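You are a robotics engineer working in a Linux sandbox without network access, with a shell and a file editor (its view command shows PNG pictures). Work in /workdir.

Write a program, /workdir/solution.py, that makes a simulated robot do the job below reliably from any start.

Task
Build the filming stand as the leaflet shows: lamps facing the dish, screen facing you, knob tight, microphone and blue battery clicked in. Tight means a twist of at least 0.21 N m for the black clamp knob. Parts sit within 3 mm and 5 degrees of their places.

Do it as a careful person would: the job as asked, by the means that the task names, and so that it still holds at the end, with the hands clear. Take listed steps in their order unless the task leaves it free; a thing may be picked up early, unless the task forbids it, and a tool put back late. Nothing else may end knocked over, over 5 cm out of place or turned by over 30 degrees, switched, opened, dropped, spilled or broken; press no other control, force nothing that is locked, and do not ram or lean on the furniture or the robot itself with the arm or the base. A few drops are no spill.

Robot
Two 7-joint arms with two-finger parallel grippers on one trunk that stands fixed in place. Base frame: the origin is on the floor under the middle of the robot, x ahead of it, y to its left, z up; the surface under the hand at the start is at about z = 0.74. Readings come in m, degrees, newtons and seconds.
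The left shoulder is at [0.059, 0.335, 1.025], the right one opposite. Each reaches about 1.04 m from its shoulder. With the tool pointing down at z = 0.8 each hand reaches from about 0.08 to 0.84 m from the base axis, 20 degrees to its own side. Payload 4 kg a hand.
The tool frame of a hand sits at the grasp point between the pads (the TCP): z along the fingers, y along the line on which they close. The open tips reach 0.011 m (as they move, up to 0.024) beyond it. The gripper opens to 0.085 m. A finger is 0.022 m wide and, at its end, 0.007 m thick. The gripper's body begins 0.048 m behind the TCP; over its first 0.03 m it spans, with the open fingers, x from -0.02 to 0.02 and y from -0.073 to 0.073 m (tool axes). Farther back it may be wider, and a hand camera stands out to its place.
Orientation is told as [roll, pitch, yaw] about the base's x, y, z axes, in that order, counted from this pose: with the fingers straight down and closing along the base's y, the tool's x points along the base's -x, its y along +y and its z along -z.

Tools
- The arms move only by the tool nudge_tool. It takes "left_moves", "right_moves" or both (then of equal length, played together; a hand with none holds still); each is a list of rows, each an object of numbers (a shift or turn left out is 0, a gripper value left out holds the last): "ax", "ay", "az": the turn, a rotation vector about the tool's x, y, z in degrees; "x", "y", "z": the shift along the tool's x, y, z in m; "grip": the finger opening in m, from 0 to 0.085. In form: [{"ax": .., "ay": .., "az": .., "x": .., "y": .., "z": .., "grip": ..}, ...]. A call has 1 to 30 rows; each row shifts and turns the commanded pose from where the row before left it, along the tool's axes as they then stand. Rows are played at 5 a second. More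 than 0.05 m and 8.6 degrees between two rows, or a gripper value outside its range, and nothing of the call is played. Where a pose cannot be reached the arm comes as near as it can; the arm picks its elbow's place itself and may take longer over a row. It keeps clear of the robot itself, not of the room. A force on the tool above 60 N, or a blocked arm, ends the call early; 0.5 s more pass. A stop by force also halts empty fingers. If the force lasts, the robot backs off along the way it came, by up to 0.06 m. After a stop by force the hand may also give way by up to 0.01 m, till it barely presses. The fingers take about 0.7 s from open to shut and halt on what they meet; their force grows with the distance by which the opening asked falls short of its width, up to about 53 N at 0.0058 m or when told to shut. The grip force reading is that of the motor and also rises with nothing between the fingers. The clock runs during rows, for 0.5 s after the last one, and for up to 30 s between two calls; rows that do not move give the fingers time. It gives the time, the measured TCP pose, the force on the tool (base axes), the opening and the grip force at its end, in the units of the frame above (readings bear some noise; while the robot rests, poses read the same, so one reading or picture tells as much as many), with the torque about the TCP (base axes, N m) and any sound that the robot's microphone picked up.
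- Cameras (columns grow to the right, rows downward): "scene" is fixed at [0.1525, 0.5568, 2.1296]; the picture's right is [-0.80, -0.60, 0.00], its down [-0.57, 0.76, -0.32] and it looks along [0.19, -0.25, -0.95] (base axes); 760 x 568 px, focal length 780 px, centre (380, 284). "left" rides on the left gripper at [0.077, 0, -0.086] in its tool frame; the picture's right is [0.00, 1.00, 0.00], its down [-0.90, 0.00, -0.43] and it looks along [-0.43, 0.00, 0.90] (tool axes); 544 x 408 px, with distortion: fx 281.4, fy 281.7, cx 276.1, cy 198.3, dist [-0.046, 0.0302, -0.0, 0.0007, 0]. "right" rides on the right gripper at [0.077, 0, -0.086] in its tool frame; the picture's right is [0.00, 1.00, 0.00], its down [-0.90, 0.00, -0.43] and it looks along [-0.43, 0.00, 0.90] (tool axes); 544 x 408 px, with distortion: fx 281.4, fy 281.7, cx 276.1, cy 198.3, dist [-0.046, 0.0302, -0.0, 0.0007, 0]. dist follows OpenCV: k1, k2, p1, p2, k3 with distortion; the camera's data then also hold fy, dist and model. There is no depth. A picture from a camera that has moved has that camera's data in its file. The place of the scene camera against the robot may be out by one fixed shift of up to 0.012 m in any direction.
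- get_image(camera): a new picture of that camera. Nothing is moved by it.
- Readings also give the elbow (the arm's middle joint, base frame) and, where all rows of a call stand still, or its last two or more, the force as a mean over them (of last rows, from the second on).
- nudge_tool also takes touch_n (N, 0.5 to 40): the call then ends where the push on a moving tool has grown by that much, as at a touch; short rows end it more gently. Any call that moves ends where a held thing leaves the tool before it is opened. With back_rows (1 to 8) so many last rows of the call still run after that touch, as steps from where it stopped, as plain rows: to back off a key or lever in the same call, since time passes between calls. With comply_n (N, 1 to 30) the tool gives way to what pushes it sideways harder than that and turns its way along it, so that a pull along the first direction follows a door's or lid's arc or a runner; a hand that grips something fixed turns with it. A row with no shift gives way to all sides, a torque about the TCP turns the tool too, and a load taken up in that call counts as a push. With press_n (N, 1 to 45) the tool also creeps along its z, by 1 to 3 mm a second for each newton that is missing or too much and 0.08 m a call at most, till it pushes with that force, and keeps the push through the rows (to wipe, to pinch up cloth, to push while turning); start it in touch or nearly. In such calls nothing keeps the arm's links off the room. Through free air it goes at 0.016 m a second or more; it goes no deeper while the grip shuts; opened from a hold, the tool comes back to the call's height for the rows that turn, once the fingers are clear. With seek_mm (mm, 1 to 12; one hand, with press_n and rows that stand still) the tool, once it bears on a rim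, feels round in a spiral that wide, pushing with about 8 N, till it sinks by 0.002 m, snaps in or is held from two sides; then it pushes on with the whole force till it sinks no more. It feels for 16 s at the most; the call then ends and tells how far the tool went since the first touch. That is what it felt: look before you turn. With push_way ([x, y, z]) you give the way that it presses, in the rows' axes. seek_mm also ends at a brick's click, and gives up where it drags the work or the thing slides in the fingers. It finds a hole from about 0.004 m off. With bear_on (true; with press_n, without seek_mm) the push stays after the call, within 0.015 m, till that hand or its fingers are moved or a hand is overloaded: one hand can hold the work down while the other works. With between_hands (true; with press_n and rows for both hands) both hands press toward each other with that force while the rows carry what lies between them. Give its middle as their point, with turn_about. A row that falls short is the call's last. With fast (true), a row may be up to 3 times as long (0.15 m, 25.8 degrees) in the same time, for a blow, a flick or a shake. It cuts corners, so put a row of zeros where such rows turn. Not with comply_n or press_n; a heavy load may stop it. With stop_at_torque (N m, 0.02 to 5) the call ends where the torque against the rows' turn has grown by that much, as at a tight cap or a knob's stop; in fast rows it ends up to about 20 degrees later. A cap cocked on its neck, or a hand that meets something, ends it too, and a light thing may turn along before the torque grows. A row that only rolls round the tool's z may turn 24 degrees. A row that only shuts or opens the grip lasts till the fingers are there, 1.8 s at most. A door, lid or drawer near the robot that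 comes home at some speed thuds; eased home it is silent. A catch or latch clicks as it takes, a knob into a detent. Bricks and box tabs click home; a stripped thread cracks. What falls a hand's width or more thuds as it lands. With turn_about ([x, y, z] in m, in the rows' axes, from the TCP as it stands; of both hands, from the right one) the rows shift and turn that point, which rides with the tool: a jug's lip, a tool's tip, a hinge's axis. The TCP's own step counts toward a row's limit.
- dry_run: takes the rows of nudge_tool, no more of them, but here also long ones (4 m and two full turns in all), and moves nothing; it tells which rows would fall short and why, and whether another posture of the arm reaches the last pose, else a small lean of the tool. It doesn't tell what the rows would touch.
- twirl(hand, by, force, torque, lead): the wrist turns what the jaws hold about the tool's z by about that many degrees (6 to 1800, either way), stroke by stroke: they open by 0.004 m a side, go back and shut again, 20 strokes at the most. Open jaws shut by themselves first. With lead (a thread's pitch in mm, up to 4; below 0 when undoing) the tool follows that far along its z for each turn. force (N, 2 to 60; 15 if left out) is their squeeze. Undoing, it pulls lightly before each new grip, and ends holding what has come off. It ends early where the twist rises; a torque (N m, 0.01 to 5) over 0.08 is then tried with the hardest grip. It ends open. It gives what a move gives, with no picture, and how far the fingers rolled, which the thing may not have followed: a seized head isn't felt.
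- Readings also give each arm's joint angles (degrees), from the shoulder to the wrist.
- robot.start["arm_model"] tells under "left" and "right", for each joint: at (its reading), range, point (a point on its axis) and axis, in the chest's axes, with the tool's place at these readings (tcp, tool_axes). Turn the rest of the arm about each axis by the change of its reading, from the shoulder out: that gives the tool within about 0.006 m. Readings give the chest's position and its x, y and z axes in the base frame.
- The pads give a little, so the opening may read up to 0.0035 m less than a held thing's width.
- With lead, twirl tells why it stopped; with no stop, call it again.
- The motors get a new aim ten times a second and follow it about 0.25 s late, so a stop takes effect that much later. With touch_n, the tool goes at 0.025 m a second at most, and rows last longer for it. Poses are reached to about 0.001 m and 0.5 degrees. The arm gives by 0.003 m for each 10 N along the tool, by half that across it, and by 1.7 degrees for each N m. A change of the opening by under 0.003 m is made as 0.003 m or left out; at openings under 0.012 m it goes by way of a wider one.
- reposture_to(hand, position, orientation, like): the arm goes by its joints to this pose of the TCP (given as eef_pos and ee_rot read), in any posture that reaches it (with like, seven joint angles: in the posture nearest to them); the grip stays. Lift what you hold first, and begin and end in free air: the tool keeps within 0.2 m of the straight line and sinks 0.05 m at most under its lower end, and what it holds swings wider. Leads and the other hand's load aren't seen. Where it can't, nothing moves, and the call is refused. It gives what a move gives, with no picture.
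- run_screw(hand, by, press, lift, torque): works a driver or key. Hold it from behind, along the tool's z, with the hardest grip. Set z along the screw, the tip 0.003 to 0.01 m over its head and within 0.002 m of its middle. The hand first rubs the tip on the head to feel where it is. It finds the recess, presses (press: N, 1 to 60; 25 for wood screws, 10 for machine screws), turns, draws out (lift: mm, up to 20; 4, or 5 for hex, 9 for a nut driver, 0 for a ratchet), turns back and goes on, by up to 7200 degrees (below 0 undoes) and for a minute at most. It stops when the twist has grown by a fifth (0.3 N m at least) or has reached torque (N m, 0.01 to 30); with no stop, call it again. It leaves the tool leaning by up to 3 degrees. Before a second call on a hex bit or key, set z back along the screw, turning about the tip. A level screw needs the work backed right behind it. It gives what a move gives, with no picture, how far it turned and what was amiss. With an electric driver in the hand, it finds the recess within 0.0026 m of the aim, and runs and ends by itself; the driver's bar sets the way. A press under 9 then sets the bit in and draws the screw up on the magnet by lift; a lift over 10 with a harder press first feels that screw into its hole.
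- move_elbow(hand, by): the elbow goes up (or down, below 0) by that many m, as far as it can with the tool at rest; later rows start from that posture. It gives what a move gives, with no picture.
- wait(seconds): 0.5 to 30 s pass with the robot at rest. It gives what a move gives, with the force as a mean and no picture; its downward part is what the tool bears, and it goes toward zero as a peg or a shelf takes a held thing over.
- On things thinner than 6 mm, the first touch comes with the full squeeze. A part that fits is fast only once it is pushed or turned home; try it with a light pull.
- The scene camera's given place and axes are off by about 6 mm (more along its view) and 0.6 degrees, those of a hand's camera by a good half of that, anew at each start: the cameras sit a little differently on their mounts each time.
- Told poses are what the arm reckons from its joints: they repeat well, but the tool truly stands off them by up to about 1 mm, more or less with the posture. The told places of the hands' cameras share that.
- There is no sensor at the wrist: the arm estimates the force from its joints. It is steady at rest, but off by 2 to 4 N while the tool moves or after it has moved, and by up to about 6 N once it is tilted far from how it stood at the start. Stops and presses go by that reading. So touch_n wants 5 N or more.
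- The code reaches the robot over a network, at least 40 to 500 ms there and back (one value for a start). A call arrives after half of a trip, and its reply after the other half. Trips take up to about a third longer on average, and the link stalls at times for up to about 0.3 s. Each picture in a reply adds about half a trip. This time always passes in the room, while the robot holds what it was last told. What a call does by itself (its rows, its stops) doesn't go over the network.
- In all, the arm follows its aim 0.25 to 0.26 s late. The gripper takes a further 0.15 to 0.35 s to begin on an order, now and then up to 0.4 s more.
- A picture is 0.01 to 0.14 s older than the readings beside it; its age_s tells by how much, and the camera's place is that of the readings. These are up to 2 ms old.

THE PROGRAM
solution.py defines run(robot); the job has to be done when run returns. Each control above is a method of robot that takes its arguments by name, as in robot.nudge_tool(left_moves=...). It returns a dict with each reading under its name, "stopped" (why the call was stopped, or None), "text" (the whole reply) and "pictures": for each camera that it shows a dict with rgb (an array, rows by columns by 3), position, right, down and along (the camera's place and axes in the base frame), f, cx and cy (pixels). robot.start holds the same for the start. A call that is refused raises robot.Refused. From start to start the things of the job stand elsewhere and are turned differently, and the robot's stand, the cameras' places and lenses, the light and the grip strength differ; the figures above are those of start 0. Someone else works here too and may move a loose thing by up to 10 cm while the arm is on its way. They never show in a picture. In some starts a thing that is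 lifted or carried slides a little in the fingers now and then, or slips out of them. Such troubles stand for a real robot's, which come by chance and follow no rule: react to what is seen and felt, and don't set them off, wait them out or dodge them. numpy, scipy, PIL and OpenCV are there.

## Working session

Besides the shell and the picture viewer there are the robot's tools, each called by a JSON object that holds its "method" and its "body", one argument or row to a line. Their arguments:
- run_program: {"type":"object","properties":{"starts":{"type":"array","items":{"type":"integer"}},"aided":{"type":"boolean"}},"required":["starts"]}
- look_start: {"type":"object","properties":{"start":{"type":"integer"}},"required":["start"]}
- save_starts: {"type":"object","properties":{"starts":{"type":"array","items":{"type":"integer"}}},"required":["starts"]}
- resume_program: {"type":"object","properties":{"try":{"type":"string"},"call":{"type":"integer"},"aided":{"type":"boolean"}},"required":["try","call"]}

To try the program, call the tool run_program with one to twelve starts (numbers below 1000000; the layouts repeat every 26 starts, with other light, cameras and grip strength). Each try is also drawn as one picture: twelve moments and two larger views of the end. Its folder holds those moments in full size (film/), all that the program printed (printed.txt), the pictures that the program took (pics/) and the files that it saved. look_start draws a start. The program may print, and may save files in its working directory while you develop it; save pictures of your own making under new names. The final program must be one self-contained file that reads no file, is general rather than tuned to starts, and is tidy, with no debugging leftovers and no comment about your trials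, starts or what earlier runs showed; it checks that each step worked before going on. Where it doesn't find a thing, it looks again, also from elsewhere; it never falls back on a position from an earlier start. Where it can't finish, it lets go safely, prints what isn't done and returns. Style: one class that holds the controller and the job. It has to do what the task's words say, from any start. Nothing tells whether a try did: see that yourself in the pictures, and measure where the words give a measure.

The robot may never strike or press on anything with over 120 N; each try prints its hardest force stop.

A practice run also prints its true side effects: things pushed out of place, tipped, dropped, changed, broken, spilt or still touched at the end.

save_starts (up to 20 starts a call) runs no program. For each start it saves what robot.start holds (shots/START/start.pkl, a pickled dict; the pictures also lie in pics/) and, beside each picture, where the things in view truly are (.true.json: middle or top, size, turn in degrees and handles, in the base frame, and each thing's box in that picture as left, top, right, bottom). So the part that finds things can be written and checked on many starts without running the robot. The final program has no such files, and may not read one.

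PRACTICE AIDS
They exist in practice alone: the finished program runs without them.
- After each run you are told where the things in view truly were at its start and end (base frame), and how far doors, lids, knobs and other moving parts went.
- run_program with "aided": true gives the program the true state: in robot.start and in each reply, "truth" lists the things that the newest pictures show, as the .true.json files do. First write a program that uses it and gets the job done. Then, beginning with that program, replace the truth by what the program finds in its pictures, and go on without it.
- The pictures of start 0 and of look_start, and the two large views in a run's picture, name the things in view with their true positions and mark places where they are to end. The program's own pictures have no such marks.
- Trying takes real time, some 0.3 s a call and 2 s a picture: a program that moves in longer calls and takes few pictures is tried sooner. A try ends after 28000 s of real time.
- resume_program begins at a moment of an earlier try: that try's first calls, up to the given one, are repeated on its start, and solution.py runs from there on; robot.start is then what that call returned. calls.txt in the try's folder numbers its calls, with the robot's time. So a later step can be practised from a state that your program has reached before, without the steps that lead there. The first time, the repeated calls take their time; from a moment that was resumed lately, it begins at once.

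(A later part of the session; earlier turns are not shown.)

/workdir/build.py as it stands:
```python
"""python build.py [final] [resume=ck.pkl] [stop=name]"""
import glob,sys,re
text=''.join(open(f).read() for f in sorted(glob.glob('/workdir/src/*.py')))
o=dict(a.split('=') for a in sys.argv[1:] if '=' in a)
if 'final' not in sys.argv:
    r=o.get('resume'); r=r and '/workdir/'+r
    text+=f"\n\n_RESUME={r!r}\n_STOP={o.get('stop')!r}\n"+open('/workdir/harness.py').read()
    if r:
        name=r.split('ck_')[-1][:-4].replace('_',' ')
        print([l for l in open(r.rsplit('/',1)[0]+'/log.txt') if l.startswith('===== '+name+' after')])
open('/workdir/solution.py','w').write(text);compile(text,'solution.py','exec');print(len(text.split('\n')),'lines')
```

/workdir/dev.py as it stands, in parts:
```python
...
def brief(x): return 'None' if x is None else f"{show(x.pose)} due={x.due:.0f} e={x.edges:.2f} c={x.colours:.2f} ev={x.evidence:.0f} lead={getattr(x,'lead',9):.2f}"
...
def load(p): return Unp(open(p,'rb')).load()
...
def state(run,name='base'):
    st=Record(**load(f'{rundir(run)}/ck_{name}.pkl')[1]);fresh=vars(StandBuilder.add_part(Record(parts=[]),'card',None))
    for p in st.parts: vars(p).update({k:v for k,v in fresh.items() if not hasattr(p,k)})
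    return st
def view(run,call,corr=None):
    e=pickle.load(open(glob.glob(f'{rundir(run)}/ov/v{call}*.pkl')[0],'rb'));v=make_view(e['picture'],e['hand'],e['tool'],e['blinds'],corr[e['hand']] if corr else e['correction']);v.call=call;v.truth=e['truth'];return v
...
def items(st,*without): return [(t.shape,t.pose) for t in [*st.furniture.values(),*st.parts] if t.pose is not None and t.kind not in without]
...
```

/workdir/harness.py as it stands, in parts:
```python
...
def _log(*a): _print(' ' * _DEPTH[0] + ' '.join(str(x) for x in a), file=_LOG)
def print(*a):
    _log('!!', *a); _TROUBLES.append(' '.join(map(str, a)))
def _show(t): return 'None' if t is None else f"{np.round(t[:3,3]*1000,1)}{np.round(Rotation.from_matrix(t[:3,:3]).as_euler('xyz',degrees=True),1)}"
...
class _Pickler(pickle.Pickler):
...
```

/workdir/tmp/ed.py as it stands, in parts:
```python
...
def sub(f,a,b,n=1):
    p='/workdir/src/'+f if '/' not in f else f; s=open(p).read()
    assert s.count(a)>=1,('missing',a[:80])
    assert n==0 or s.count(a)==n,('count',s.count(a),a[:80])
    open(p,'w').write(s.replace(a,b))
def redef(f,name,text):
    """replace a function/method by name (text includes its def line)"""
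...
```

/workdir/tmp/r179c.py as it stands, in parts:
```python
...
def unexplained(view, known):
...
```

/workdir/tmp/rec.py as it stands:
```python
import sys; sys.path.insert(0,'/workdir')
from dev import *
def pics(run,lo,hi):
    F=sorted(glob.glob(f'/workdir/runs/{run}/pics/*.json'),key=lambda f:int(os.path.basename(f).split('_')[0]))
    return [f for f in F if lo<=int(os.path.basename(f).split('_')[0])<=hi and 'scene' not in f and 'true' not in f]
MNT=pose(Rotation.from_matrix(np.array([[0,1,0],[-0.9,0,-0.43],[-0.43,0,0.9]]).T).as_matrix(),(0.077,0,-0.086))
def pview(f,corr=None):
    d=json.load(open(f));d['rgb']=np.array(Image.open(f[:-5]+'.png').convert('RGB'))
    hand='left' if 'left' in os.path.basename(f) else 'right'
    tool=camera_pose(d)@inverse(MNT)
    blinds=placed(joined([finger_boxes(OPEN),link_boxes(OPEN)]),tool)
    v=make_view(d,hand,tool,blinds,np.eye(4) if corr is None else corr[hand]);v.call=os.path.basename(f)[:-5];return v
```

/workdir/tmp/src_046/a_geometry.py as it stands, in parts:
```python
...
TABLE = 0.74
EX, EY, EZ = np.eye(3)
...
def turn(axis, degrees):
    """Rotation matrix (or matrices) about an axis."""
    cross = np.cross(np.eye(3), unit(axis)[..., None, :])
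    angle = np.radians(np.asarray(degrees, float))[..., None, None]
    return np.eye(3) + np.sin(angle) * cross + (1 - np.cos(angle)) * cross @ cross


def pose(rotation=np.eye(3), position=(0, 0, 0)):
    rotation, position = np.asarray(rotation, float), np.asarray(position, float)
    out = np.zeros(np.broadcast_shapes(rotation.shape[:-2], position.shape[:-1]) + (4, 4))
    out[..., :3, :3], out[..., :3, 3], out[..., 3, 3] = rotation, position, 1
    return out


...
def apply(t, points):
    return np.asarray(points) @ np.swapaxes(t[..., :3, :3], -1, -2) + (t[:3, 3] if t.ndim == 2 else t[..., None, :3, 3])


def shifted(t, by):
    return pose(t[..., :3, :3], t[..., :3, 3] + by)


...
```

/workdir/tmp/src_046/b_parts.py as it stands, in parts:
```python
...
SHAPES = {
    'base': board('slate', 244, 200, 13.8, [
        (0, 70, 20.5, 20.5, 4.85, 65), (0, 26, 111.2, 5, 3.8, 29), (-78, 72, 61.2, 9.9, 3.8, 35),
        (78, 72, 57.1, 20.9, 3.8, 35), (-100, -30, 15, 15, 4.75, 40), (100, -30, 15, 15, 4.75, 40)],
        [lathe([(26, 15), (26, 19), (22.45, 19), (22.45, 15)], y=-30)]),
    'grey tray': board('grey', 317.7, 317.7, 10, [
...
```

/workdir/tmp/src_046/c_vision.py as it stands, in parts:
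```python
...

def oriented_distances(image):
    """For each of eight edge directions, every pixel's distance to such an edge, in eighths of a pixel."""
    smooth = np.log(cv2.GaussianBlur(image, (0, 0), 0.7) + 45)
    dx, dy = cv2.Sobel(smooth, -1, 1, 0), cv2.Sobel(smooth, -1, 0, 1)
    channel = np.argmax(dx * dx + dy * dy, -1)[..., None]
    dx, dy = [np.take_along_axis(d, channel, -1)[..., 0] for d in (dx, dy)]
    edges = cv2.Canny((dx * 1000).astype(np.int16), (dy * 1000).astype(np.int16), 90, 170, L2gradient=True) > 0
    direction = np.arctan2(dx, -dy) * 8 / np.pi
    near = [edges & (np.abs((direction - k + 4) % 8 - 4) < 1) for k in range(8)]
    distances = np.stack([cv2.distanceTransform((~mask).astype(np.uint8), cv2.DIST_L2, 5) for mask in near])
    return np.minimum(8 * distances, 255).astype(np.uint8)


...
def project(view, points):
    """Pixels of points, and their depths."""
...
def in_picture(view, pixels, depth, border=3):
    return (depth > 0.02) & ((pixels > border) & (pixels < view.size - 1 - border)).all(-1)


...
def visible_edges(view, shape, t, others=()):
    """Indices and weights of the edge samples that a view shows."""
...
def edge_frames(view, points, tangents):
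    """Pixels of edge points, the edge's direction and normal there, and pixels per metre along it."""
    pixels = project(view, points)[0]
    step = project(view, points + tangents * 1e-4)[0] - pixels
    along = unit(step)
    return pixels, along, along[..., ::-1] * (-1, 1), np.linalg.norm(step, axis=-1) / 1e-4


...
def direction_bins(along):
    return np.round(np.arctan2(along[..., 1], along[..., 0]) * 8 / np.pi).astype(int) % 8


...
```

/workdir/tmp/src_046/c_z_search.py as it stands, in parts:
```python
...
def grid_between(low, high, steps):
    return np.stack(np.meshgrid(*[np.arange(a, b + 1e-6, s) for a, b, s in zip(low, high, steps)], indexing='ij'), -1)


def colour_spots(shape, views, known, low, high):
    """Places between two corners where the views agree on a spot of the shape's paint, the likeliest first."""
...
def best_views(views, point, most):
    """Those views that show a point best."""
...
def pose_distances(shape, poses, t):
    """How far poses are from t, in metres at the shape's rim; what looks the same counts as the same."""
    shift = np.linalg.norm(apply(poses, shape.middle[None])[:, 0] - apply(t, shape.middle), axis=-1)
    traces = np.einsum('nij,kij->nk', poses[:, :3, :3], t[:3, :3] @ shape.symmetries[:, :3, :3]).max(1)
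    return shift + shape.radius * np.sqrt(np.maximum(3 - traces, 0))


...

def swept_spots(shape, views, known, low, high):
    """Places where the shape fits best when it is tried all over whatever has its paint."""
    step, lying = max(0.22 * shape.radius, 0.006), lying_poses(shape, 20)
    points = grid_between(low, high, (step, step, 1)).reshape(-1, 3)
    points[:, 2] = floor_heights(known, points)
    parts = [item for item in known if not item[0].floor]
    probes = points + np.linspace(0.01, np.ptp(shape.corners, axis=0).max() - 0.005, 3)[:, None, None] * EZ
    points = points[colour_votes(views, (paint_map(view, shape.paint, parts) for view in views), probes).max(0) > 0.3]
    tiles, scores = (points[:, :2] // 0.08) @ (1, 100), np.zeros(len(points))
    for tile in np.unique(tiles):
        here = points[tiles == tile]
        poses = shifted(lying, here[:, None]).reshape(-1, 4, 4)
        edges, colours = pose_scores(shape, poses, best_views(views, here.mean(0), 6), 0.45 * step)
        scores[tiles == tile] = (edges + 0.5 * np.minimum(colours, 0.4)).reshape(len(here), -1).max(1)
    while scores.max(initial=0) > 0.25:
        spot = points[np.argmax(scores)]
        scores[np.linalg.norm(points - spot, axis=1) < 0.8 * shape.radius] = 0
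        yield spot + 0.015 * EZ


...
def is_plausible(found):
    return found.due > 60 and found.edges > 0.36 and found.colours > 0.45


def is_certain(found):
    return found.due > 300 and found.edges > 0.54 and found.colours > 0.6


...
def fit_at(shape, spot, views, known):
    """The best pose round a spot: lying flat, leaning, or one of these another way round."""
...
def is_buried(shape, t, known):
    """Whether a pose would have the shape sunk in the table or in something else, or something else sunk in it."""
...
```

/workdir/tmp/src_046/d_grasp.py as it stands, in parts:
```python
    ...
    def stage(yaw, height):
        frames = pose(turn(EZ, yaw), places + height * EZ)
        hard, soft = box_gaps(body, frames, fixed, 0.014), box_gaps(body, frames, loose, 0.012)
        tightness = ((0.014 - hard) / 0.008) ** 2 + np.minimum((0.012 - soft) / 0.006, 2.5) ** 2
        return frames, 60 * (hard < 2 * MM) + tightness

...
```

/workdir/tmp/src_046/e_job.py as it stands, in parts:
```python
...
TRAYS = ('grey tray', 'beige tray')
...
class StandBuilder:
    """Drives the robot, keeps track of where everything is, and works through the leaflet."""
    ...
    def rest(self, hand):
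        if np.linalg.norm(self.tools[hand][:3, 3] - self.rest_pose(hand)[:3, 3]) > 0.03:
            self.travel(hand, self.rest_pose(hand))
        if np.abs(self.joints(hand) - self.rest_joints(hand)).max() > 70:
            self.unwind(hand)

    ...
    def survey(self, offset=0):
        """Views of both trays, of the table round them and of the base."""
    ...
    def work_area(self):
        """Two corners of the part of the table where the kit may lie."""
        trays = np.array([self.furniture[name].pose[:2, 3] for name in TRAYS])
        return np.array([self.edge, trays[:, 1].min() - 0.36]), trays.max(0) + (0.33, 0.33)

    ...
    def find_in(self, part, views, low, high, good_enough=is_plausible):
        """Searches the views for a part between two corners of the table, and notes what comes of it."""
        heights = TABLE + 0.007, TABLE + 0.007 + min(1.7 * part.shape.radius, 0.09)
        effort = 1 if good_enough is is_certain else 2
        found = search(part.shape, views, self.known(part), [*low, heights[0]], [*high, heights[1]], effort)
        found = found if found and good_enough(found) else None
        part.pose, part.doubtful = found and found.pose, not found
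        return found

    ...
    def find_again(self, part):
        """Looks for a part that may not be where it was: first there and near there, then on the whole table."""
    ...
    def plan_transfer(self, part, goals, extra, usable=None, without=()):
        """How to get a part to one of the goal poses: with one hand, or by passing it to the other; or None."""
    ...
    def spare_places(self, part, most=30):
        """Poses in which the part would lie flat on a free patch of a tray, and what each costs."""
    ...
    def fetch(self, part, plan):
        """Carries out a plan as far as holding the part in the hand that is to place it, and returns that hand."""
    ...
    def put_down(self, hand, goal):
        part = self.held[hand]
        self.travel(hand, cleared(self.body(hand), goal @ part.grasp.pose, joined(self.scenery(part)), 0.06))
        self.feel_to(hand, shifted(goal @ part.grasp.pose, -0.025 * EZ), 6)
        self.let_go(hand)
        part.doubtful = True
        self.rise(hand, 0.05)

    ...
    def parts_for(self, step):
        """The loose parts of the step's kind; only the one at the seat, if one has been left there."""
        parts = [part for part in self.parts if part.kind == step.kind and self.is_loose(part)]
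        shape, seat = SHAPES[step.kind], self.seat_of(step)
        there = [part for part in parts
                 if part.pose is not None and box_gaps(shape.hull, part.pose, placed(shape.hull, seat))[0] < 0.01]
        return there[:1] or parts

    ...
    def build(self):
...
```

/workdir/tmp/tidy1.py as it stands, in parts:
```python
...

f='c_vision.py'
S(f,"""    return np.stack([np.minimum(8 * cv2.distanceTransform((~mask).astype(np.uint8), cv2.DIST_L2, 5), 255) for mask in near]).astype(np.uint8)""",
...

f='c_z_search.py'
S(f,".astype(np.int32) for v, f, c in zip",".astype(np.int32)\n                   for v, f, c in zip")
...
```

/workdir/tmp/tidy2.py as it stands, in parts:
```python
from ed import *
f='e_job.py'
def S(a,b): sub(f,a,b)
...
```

View /workdir/tmp/m.png

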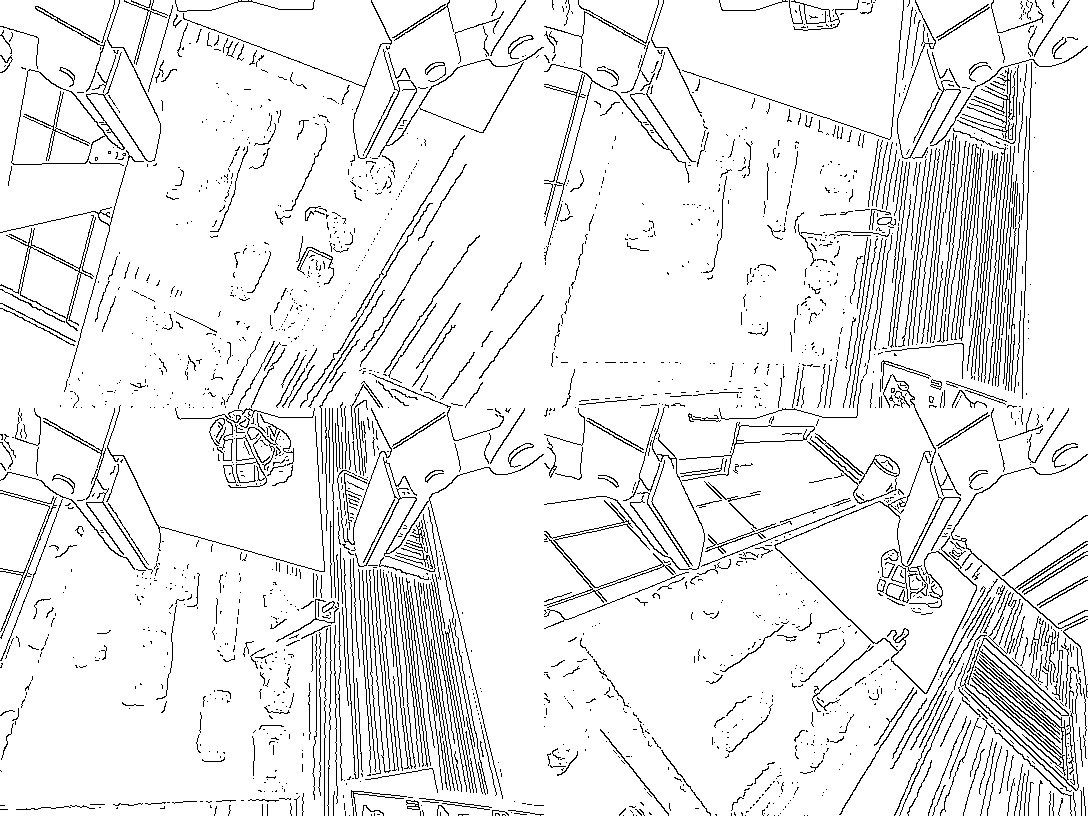

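```bash
cd /workdir/tmp && cat > e1.py <<'E'
from ed import *
redef('c_vision.py','oriented_distances','''
def edge_distances(edges):
    """For each of some edge maps, every pixel's distance to an edge, in eighths of a pixel."""
    distances = np.stack([cv2.distanceTransform((~mask).astype(np.uint8), cv2.DIST_L2, 5) for mask in edges])
    return np.minimum(8 * distances, 255).astype(np.uint8)


def oriented_distances(image):
    """The distances to the picture's edges, for each of eight edge directions."""
    smooth = np.log(cv2.GaussianBlur(image, (0, 0), 0.7) + 45)
    dx, dy = cv2.Sobel(smooth, -1, 1, 0), cv2.Sobel(smooth, -1, 0, 1)
    channel = np.argmax(dx * dx + dy * dy, -1)[..., None]
    dx, dy = [np.take_along_axis(d, channel, -1)[..., 0] for d in (dx, dy)]
    edges = cv2.Canny((dx * 1000).astype(np.int16), (dy * 1000).astype(np.int16), 90, 170, L2gradient=True) > 0
    direction = np.arctan2(dx, -dy) * 8 / np.pi
    return edge_distances([edges & (np.abs((direction - k + 4) % 8 - 4) < 1) for k in range(8)])
''')
sub('c_z_search.py','''def swept_spots(''','''def unexplained(view, known, edge):
    """A copy of a view without those edges that the known things and the table's edge account for."""
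    rim = grid_between((edge - 0.004, -1, TABLE), (edge + 0.004, 1, TABLE), (0.004, 0.004, 1)).reshape(-1, 3)
    lines, covered = [(rim[in_picture(view, *project(view, rim))], EY)], np.zeros(view.distances.shape, np.uint8)
    for shape, t in known:
        index = visible_edges(view, shape, t)[0]
        lines.append((apply(t, shape.points[index]), shape.tangents[index] @ t[:3, :3].T))
    for points, tangents in lines:
        pixels, along = edge_frames(view, points, tangents)[:2]
        column, row = pixels.round().astype(int).T
        covered[(direction_bins(along) + [[-1], [0], [1]]) % 8, row, column] = 1
    covered = np.stack([cv2.dilate(cover, np.ones((7, 7), np.uint8)) for cover in covered])
    return Record(**{**vars(view), 'distances': edge_distances((view.distances == 0) & (covered == 0))})


def swept_spots(''')
redef('c_z_search.py','search','''
def likely_spots(shape, views, known, edge, corners, effort):
    """Spots to try, with the views for each: first by colour, then by edges that nothing else accounts for."""
    for spot in itertools.islice(colour_spots(shape, views, known, *corners), 3 * effort):
        yield spot, best_views(views, spot, 8)
    views = [unexplained(view, known, edge) for view in views]
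    for spot in itertools.islice(swept_spots(shape, views, known, *corners), 6 * effort):
        yield spot, best_views(views, spot, 8)


def search(shape, views, known, edge, corners, effort):
    """The likeliest pose of a loose part between two corners and behind the table's edge, or None."""
    results = []
    for spot, near in likely_spots(shape, views, known, edge, corners, effort):
        if len(near) > 1:
            found = fit_at(shape, spot, near, known)
            borne = apply(found.pose, shape.middle)[0] > edge - 0.006
            if borne and is_plausible(found) and not is_buried(shape, found.pose, known):
                results.append(found)
                if is_certain(found):
                    break
    return max(results, key=lambda found: found.edges * found.colours * min(found.due, 400), default=None)
''')
sub('e_job.py','''        heights = TABLE + 0.007, TABLE + 0.007 + min(1.7 * part.shape.radius, 0.09)
        effort = 1 if good_enough is is_certain else 2
        found = search(part.shape, views, self.known(part), [*low, heights[0]], [*high, heights[1]], effort)
''','''        corners = [*low, TABLE + 0.007], [*high, TABLE + 0.007 + min(1.7 * part.shape.radius, 0.09)]
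        effort = 1 if good_enough is is_certain else 2
        found = search(part.shape, views, self.known(part), self.edge, corners, effort)
''')
E
python e1.py && cd .. && cat > tmp/r179d.py <<'E'
from rec import *
run='046_start179'
fp,corr=pickle.load(open('tmp/r179.pkl','rb'))
st=state('045_start205','column')
for k in TRAYS: st.furniture[k].pose=fp[k]
known=items(st,'column')
sh=SHAPES['column']
for lo,hi,low,high in ((476,483,[0.46,0.11],[0.86,0.51]),(494,545,[0.432,-0.68],[0.96,0.62])):
  V=[pview(f,corr) for f in pics(run,lo,hi)];t0=time.time()
  low=[*low,TABLE+0.007];high=[*high,TABLE+0.097]
  for spot,near in likely_spots(sh,V,known,0.432,(low,high),2):
        f=fit_at(sh,spot,near,known) if len(near)>1 else None
        print(spot*1000,brief(f),f and is_buried(sh,f.pose,known),round(time.time()-t0,1))
  print('==>',brief(search(sh,V,known,0.432,(low,high),2)))
E
python tmp/r179d.py; sed -n 1150,1260p src/e_job.py
```

```text
[616. 386. 769.] [661.5 248.3 749.1] [-88.7 -61.   -3. ] due=1145 e=0.48 c=0.92 ev=248 lead=0.06 True 2.8
[688. 362. 758.] [660.5 241.6 754.9] [-86.2 -83.6  -5.6] due=905 e=0.45 c=0.90 ev=174 lead=0.15 True 5.7
[580. 278. 747.] [660.5 193.3 753.3] [-65.2 -83.9 -25.5] due=1046 e=0.41 c=0.90 ev=161 lead=0.04 True 8.1
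[856. 506. 747.] [690.3 489.8 749.1] [-101.8  -89.1  -78.2] due=1297 e=0.26 c=0.87 ev=18 lead=1.00 False 11.3
[544. 110. 802.] [663.3 100.8 774.6] [-89.9 -76.   90.2] due=1315 e=0.40 c=0.85 ev=145 lead=0.13 False 14.4
[784. 482. 824.] [669.5 489.4 750. ] [-149.6  -90.   -30.3] due=1349 e=0.29 c=0.97 ev=61 lead=0.33 False 17.9
[708.34 316.95 765.  ] [710.7 307.7 750. ] [ 0.  -0.  -0.9] due=1365 e=0.54 c=0.99 ev=405 lead=0.13 False 21.8
[770.43 213.48 765.  ] [736.9 297.5 709. ] [ 24.9 -78.   59.2] due=115 e=0.15 c=0.68 ev=-6 lead=1.00 True 23.2
[604.87 316.95 765.  ] [685.6 233.6 760.4] [-167.   -89.9   75.2] due=1224 e=0.17 c=1.00 ev=-89 lead=1.00 False 24.9
[542.78 461.82 755.  ] [512.6 487.7 750.6] [-90.3 -78.2 -89.7] due=1010 e=0.32 c=1.00 ev=74 lead=0.19 False 26.4
[749.73 482.51 755.  ] [833.2 485.1 750.8] [ 89.4 -61.1 -89.3] due=857 e=0.30 c=1.00 ev=46 lead=0.55 False 28.9
[666.95 482.51 755.  ] [552.1 489.4 750. ] [ -53.9  -90.  -126.1] due=1410 e=0.30 c=1.00 ev=80 lead=0.02 False 31.2
[687.65 399.73 765.  ] [692.3 464.1 760. ] [-10.3 -90.   98.8] due=1204 e=0.20 c=0.91 ev=-46 lead=1.00 False 32.5
[832.51 482.51 755.  ] [662.7 489.3 750. ] [-160.9  -90.   -19.1] due=1358 e=0.28 c=0.98 ev=48 lead=0.02 False 34.1
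[791.12 337.65 755.  ] [687.6 281.2 760. ] [105.4 -90.  163.1] due=1172 e=0.20 c=0.93 ev=-50 lead=1.00 False 35.4
[460.   461.82 755.  ] None None 35.4
[729.04 130.7  765.  ] [723.3 119.2 744.4] [ 93.4  20.2 179. ] due=325 e=0.36 c=0.84 ev=35 lead=0.11 True 36.7
[604.87 399.73 765.  ] [603.7 221.3 758.1] [  40.1  -89.1 -132.5] due=1140 e=0.18 c=0.98 ev=-70 lead=1.00 False 37.9
==> [710.6 307.7 750. ] [-0.  -0.  89.1] due=1365 e=0.54 c=0.99 ev=404 lead=0.13
[804. 616. 780.] [822.3 711.5 796.1] [105.1 -31.6  -1.2] due=529 e=0.08 c=0.52 ev=-38 lead=1.00 False 1.2
[960. 160. 791.] [1044.3  124.9  741.2] [ 84.3 -36.6 -86.6] due=177 e=0.39 c=0.82 ev=28 lead=0.02 True 2.0
[ 960. -320.  835.] [ 900.9 -131.8  737.8] [ 17.6  82.7 -73.1] due=520 e=0.55 c=0.95 ev=159 lead=0.10 True 3.8
[624. 112. 747.] [487.8  83.6 745. ] [101.5 -88.9  78.7] due=1951 e=0.41 c=0.99 ev=325 lead=0.30 True 7.3
[588. 292. 758.] [661.1 355.7 771.1] [-136.9  -85.8 -135.6] due=2376 e=0.28 c=0.91 ev=81 lead=1.00 False 9.9
[564. 460. 769.] [469.5 487.7 751.3] [-92.  -84.2 -88. ] due=2012 e=0.30 c=1.00 ev=109 lead=0.24 False 11.7
[659.65 -38.45 768.8 ] [ 611.5 -131.3  757.7] [  95.2   59.5 -175.2] due=2629 e=0.35 c=0.86 ev=232 lead=0.07 True 17.9
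[473.39 -38.45 755.  ] [460.5 -59.1 748.6] [  62.5  -89.1 -158. ] due=3509 e=0.11 c=0.71 ev=-342 lead=1.00 False 21.3
[618.26  44.33 768.8 ] [675.3 107.3 749.6] [-90.5  66.5  89.3] due=1732 e=0.32 c=0.59 ev=79 lead=1.00 False 25.7
[ 659.65 -141.92  768.8 ] [ 686.  -148.9  803.5] [-143.8  -73.4  138.4] due=3413 e=0.20 c=0.80 ev=-139 lead=1.00 False 31.3
[473.39  44.33 755.  ] [460.8 -42.9 746.8] [  42.4  -88.5 -138.4] due=3200 e=0.13 c=0.70 ev=-274 lead=1.00 False 33.5
[576.87 106.42 755.  ] [488.2  83.5 745.6] [ 91.  -89.3  89.1] due=1955 e=0.38 c=0.99 ev=265 lead=0.06 True 36.2
[ 928.68 -286.79  755.  ] [ 899.4 -278.4  753.3] [  86.7  -81.6 -172.8] due=876 e=0.61 c=0.98 ev=324 lead=0.08 True 37.6
[ 452.7 -266.1  755. ] [ 414.6 -145.7  761. ] [-76.  -65.  169.3] due=3059 e=0.16 c=0.93 ev=-211 lead=1.00 False 39.8
[576.87 -79.84 768.8 ] [483.6 -40.5 768.9] [152.4 -87.7   2.3] due=3409 e=0.13 c=0.95 ev=-399 lead=1.00 False 41.3
[659.65 106.42 755.  ] [654.4  87.3 774.3] [  54.7   85.2 -125.6] due=3112 e=0.25 c=0.83 ev=-5 lead=1.00 False 44.2
[597.56 313.37 765.  ] [605.6 405.4 771.6] [-110.9   77.4  158.4] due=2656 e=0.21 c=0.88 ev=-87 lead=1.00 False 46.1
[ 473.39 -121.23  755.  ] [ 395.5 -225.5  765. ] [-93.8 -85.8   3.9] due=3041 e=0.17 c=0.93 ev=-187 lead=1.00 False 47.5
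==> None
            part.pose, part.doubtful = found.pose, False
        else:
            self.look_in_seat(part, step)
        if part.doubtful:
            raise RuntimeError(f'the {part.kind} does not show in its seat')
        return self.height_over_seat(part, step)

    def fit_part(self, step):
        """One step of the leaflet: fetches the part, puts it in, drives it home and checks it."""
        part = self.parts_for(step)[0]
        height = np.inf if part.doubtful else self.height_over_seat(part, step)
        if step.kind == 'knob' or part.jammed or height > step.depth - 0.004:
            part, plan = self.plan_step(step)
            on_thread = step.kind == 'knob' and height < step.depth - 0.0015
            hand = self.take(part, plan) if on_thread else self.fetch(part, plan)
            if not on_thread:
                self.insert(hand, step, plan.goal)
            if step.kind == 'knob':
                self.tighten(hand)
            else:
                self.let_go(hand)
            part.doubtful, part.jammed = True, False
            self.rise(hand, 0.04)
            height = self.see_seated(hand, part, step)
        self.finish_part(part, step, height)

    def finish_part(self, part, step, height):
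        """Pushes a part home if it stands proud of its seat or hasn't clicked, and notes it as built."""
        unfinished = height > 0.002 or step.clicks and not self.clicked
        if unfinished and np.isfinite(height) and step.kind not in ('dish', 'knob'):
            hand, felt = self.push_home(part, step)
            height = self.see_seated(hand, part, step)
            if abs(felt) < 0.002 and np.isfinite(height):
                part.pose, height = shifted(part.pose, -height * EZ), 0
        if height > (0.005 if step.kind == 'dish' else 0.003):
            part.jammed = not (step.clicks and self.clicked)
            raise RuntimeError(f'the {part.kind} is not home')
        if step.clicks and not self.clicked:
            if part.shape.reversible:  # then its catch is at the other end
                part.pose, part.keyed, part.jammed = part.pose @ pose(turn(EX, 180), 2 * part.shape.middle), True, True
            raise RuntimeError(f'the {part.kind} did not click')
        part.pose = shifted(part.pose, -height * EZ)
        self.built[step.name] = part

    def settle_doubts(self, step):
        """Looks again for the loose parts that may have moved, and for those that the step needs and were not found."""
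        for part in self.parts:
            wanted = step is not None and part.kind == step.kind
            if part.doubtful and self.is_loose(part) and (wanted or part.pose is not None):
                if wanted and part.pose is not None and np.isfinite(self.height_over_seat(part, step)):
                    self.look_in_seat(part, step)
                if part.doubtful:
                    self.find_again(part)

    def persist(self, name, action, step=None):
        """Tries an action a few times, freeing the hands and looking again after each trouble."""
        self.tried = {hand: [] for hand in HANDS}
        for attempt in range(9):
            try:
                if attempt:
                    self.clear_hands()
                if not self.held:
                    if self.built['base'].doubtful or attempt in (2, 5):
                        self.find_base_again()
                    self.settle_doubts(step)
                    return action()
            except RuntimeError as trouble:
                print(f'{name}: {trouble}')
        raise RuntimeError(f'gave up on the {name}')

    def check_stand(self):
        """Looks round the finished stand, and counts as loose what clearly no longer shows in its seat."""
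        views = self.look_round(self.built['base'].pose[:3, 3] + 0.1 * EZ, 0.32, 6, 40)
        results = [self.seated_fit(self.built[step.name], step, views) for step in STEPS]
        for step, found in zip(STEPS, results):
            if step.host not in self.built or found.due > 200 and found.edges < 0.15 and found.colours < 0.25:
                self.built.pop(step.name).doubtful = True

    def build(self):
        self.find_everything()
        try:
            self.persist('base', self.place_base)
        except RuntimeError as trouble:
            print(trouble)
        for _ in range(2):
            for step in STEPS:
                if step.name not in self.built:
                    self.persist(step.name, functools.partial(self.fit_part, step), step)
            self.check_stand()
            if all(step.name in self.built for step in STEPS):
                break

    def run(self):
        try:
            self.build()
        except RuntimeError as trouble:
            print(trouble)
        for _ in range(3):
            self.clear_hands()
        undone = [step.name for step in STEPS if step.name not in self.built]
        if 'base' in self.built and abs(self.base_amiss()) > 20:
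            undone.append('turning the screen to the front')
        print('Not done: ' + ', '.join(undone) if undone else 'The filming stand is built.')


def run(robot):
    StandBuilder(robot).run()
```

```bash
cd /workdir && cat > stage.py <<'E'


# ===== practice only: sets parts down at odd places and lets the search find them without being told where =====
_fit_part = StandBuilder.fit_part; _STAGED = set()
def _fit_part2(self, step):
    if step.name not in _STAGED:
        _STAGED.add(step.name); rng = np.random.default_rng(int(abs(self.corrections['left'][0, 3]) * 1e9) + len(_STAGED))
        if rng.random() < (1 if step.kind in ('stalk', 'column') else 0.15):
            part = self.parts_for(step)[0]; real = part.pose
            if rng.random() < 0.35 and step.kind != 'dish': part.pose = pose(turn(EX, 90) @ real[:3, :3], real[:3, 3])
            goals, costs = self.spare_places(part, 400); part.pose = real
            pick = rng.permutation(len(goals))[:12]; goals = goals[pick]
            flat = np.ptp(apply(goals[0], part.shape.corners)[:, 2]) < 10 * np.ptp(part.shape.corners, axis=0).min()
            plan = flat and self.plan_transfer(part, goals, np.zeros(len(goals)))
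            if plan:
                hand = self.fetch(part, plan); self.put_down(hand, plan.goal); there = part.pose; self.rest(hand)
                part.pose = shifted(pose(real[:3, :3], there[:3, 3]), [*rng.uniform(-0.07, 0.07, 2), 0.1])
                first = self.robot.n; t0 = time.process_time()
                with open(f'ov/stage_{step.name.replace(" ", "_")}.pkl', 'wb') as f: _Pickler(f).dump(dict(first=first, kind=part.kind, there=there, guess=part.pose, known=self.known(part), edge=self.edge, area=self.work_area()))
                try: self.find_again(part)
                finally:
                    off = None if part.pose is None else round(1000 * pose_distances(part.shape, part.pose[None], there)[0], 1)
                    _log('STAGED', step.name, _show(there), 'off', off, 'calls', first, self.robot.n, 'cpu', round(time.process_time() - t0))
                if step.kind == 'column':
                    first = self.robot.n; self.survey(25); _log('SURVEY', first, self.robot.n)
    return _fit_part(self, step)
StandBuilder.fit_part = _fit_part2
E
python - <<'E'
s=open('/workdir/build.py').read()
if 'stage' not in s:
    s=s.replace("    if r:\n","    if 'stage' in sys.argv: text+=open('/workdir/stage.py').read()\n    if r:\n");open('/workdir/build.py','w').write(s)
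E
python build.py stage stop=boom
```

```text
3105 lines
```

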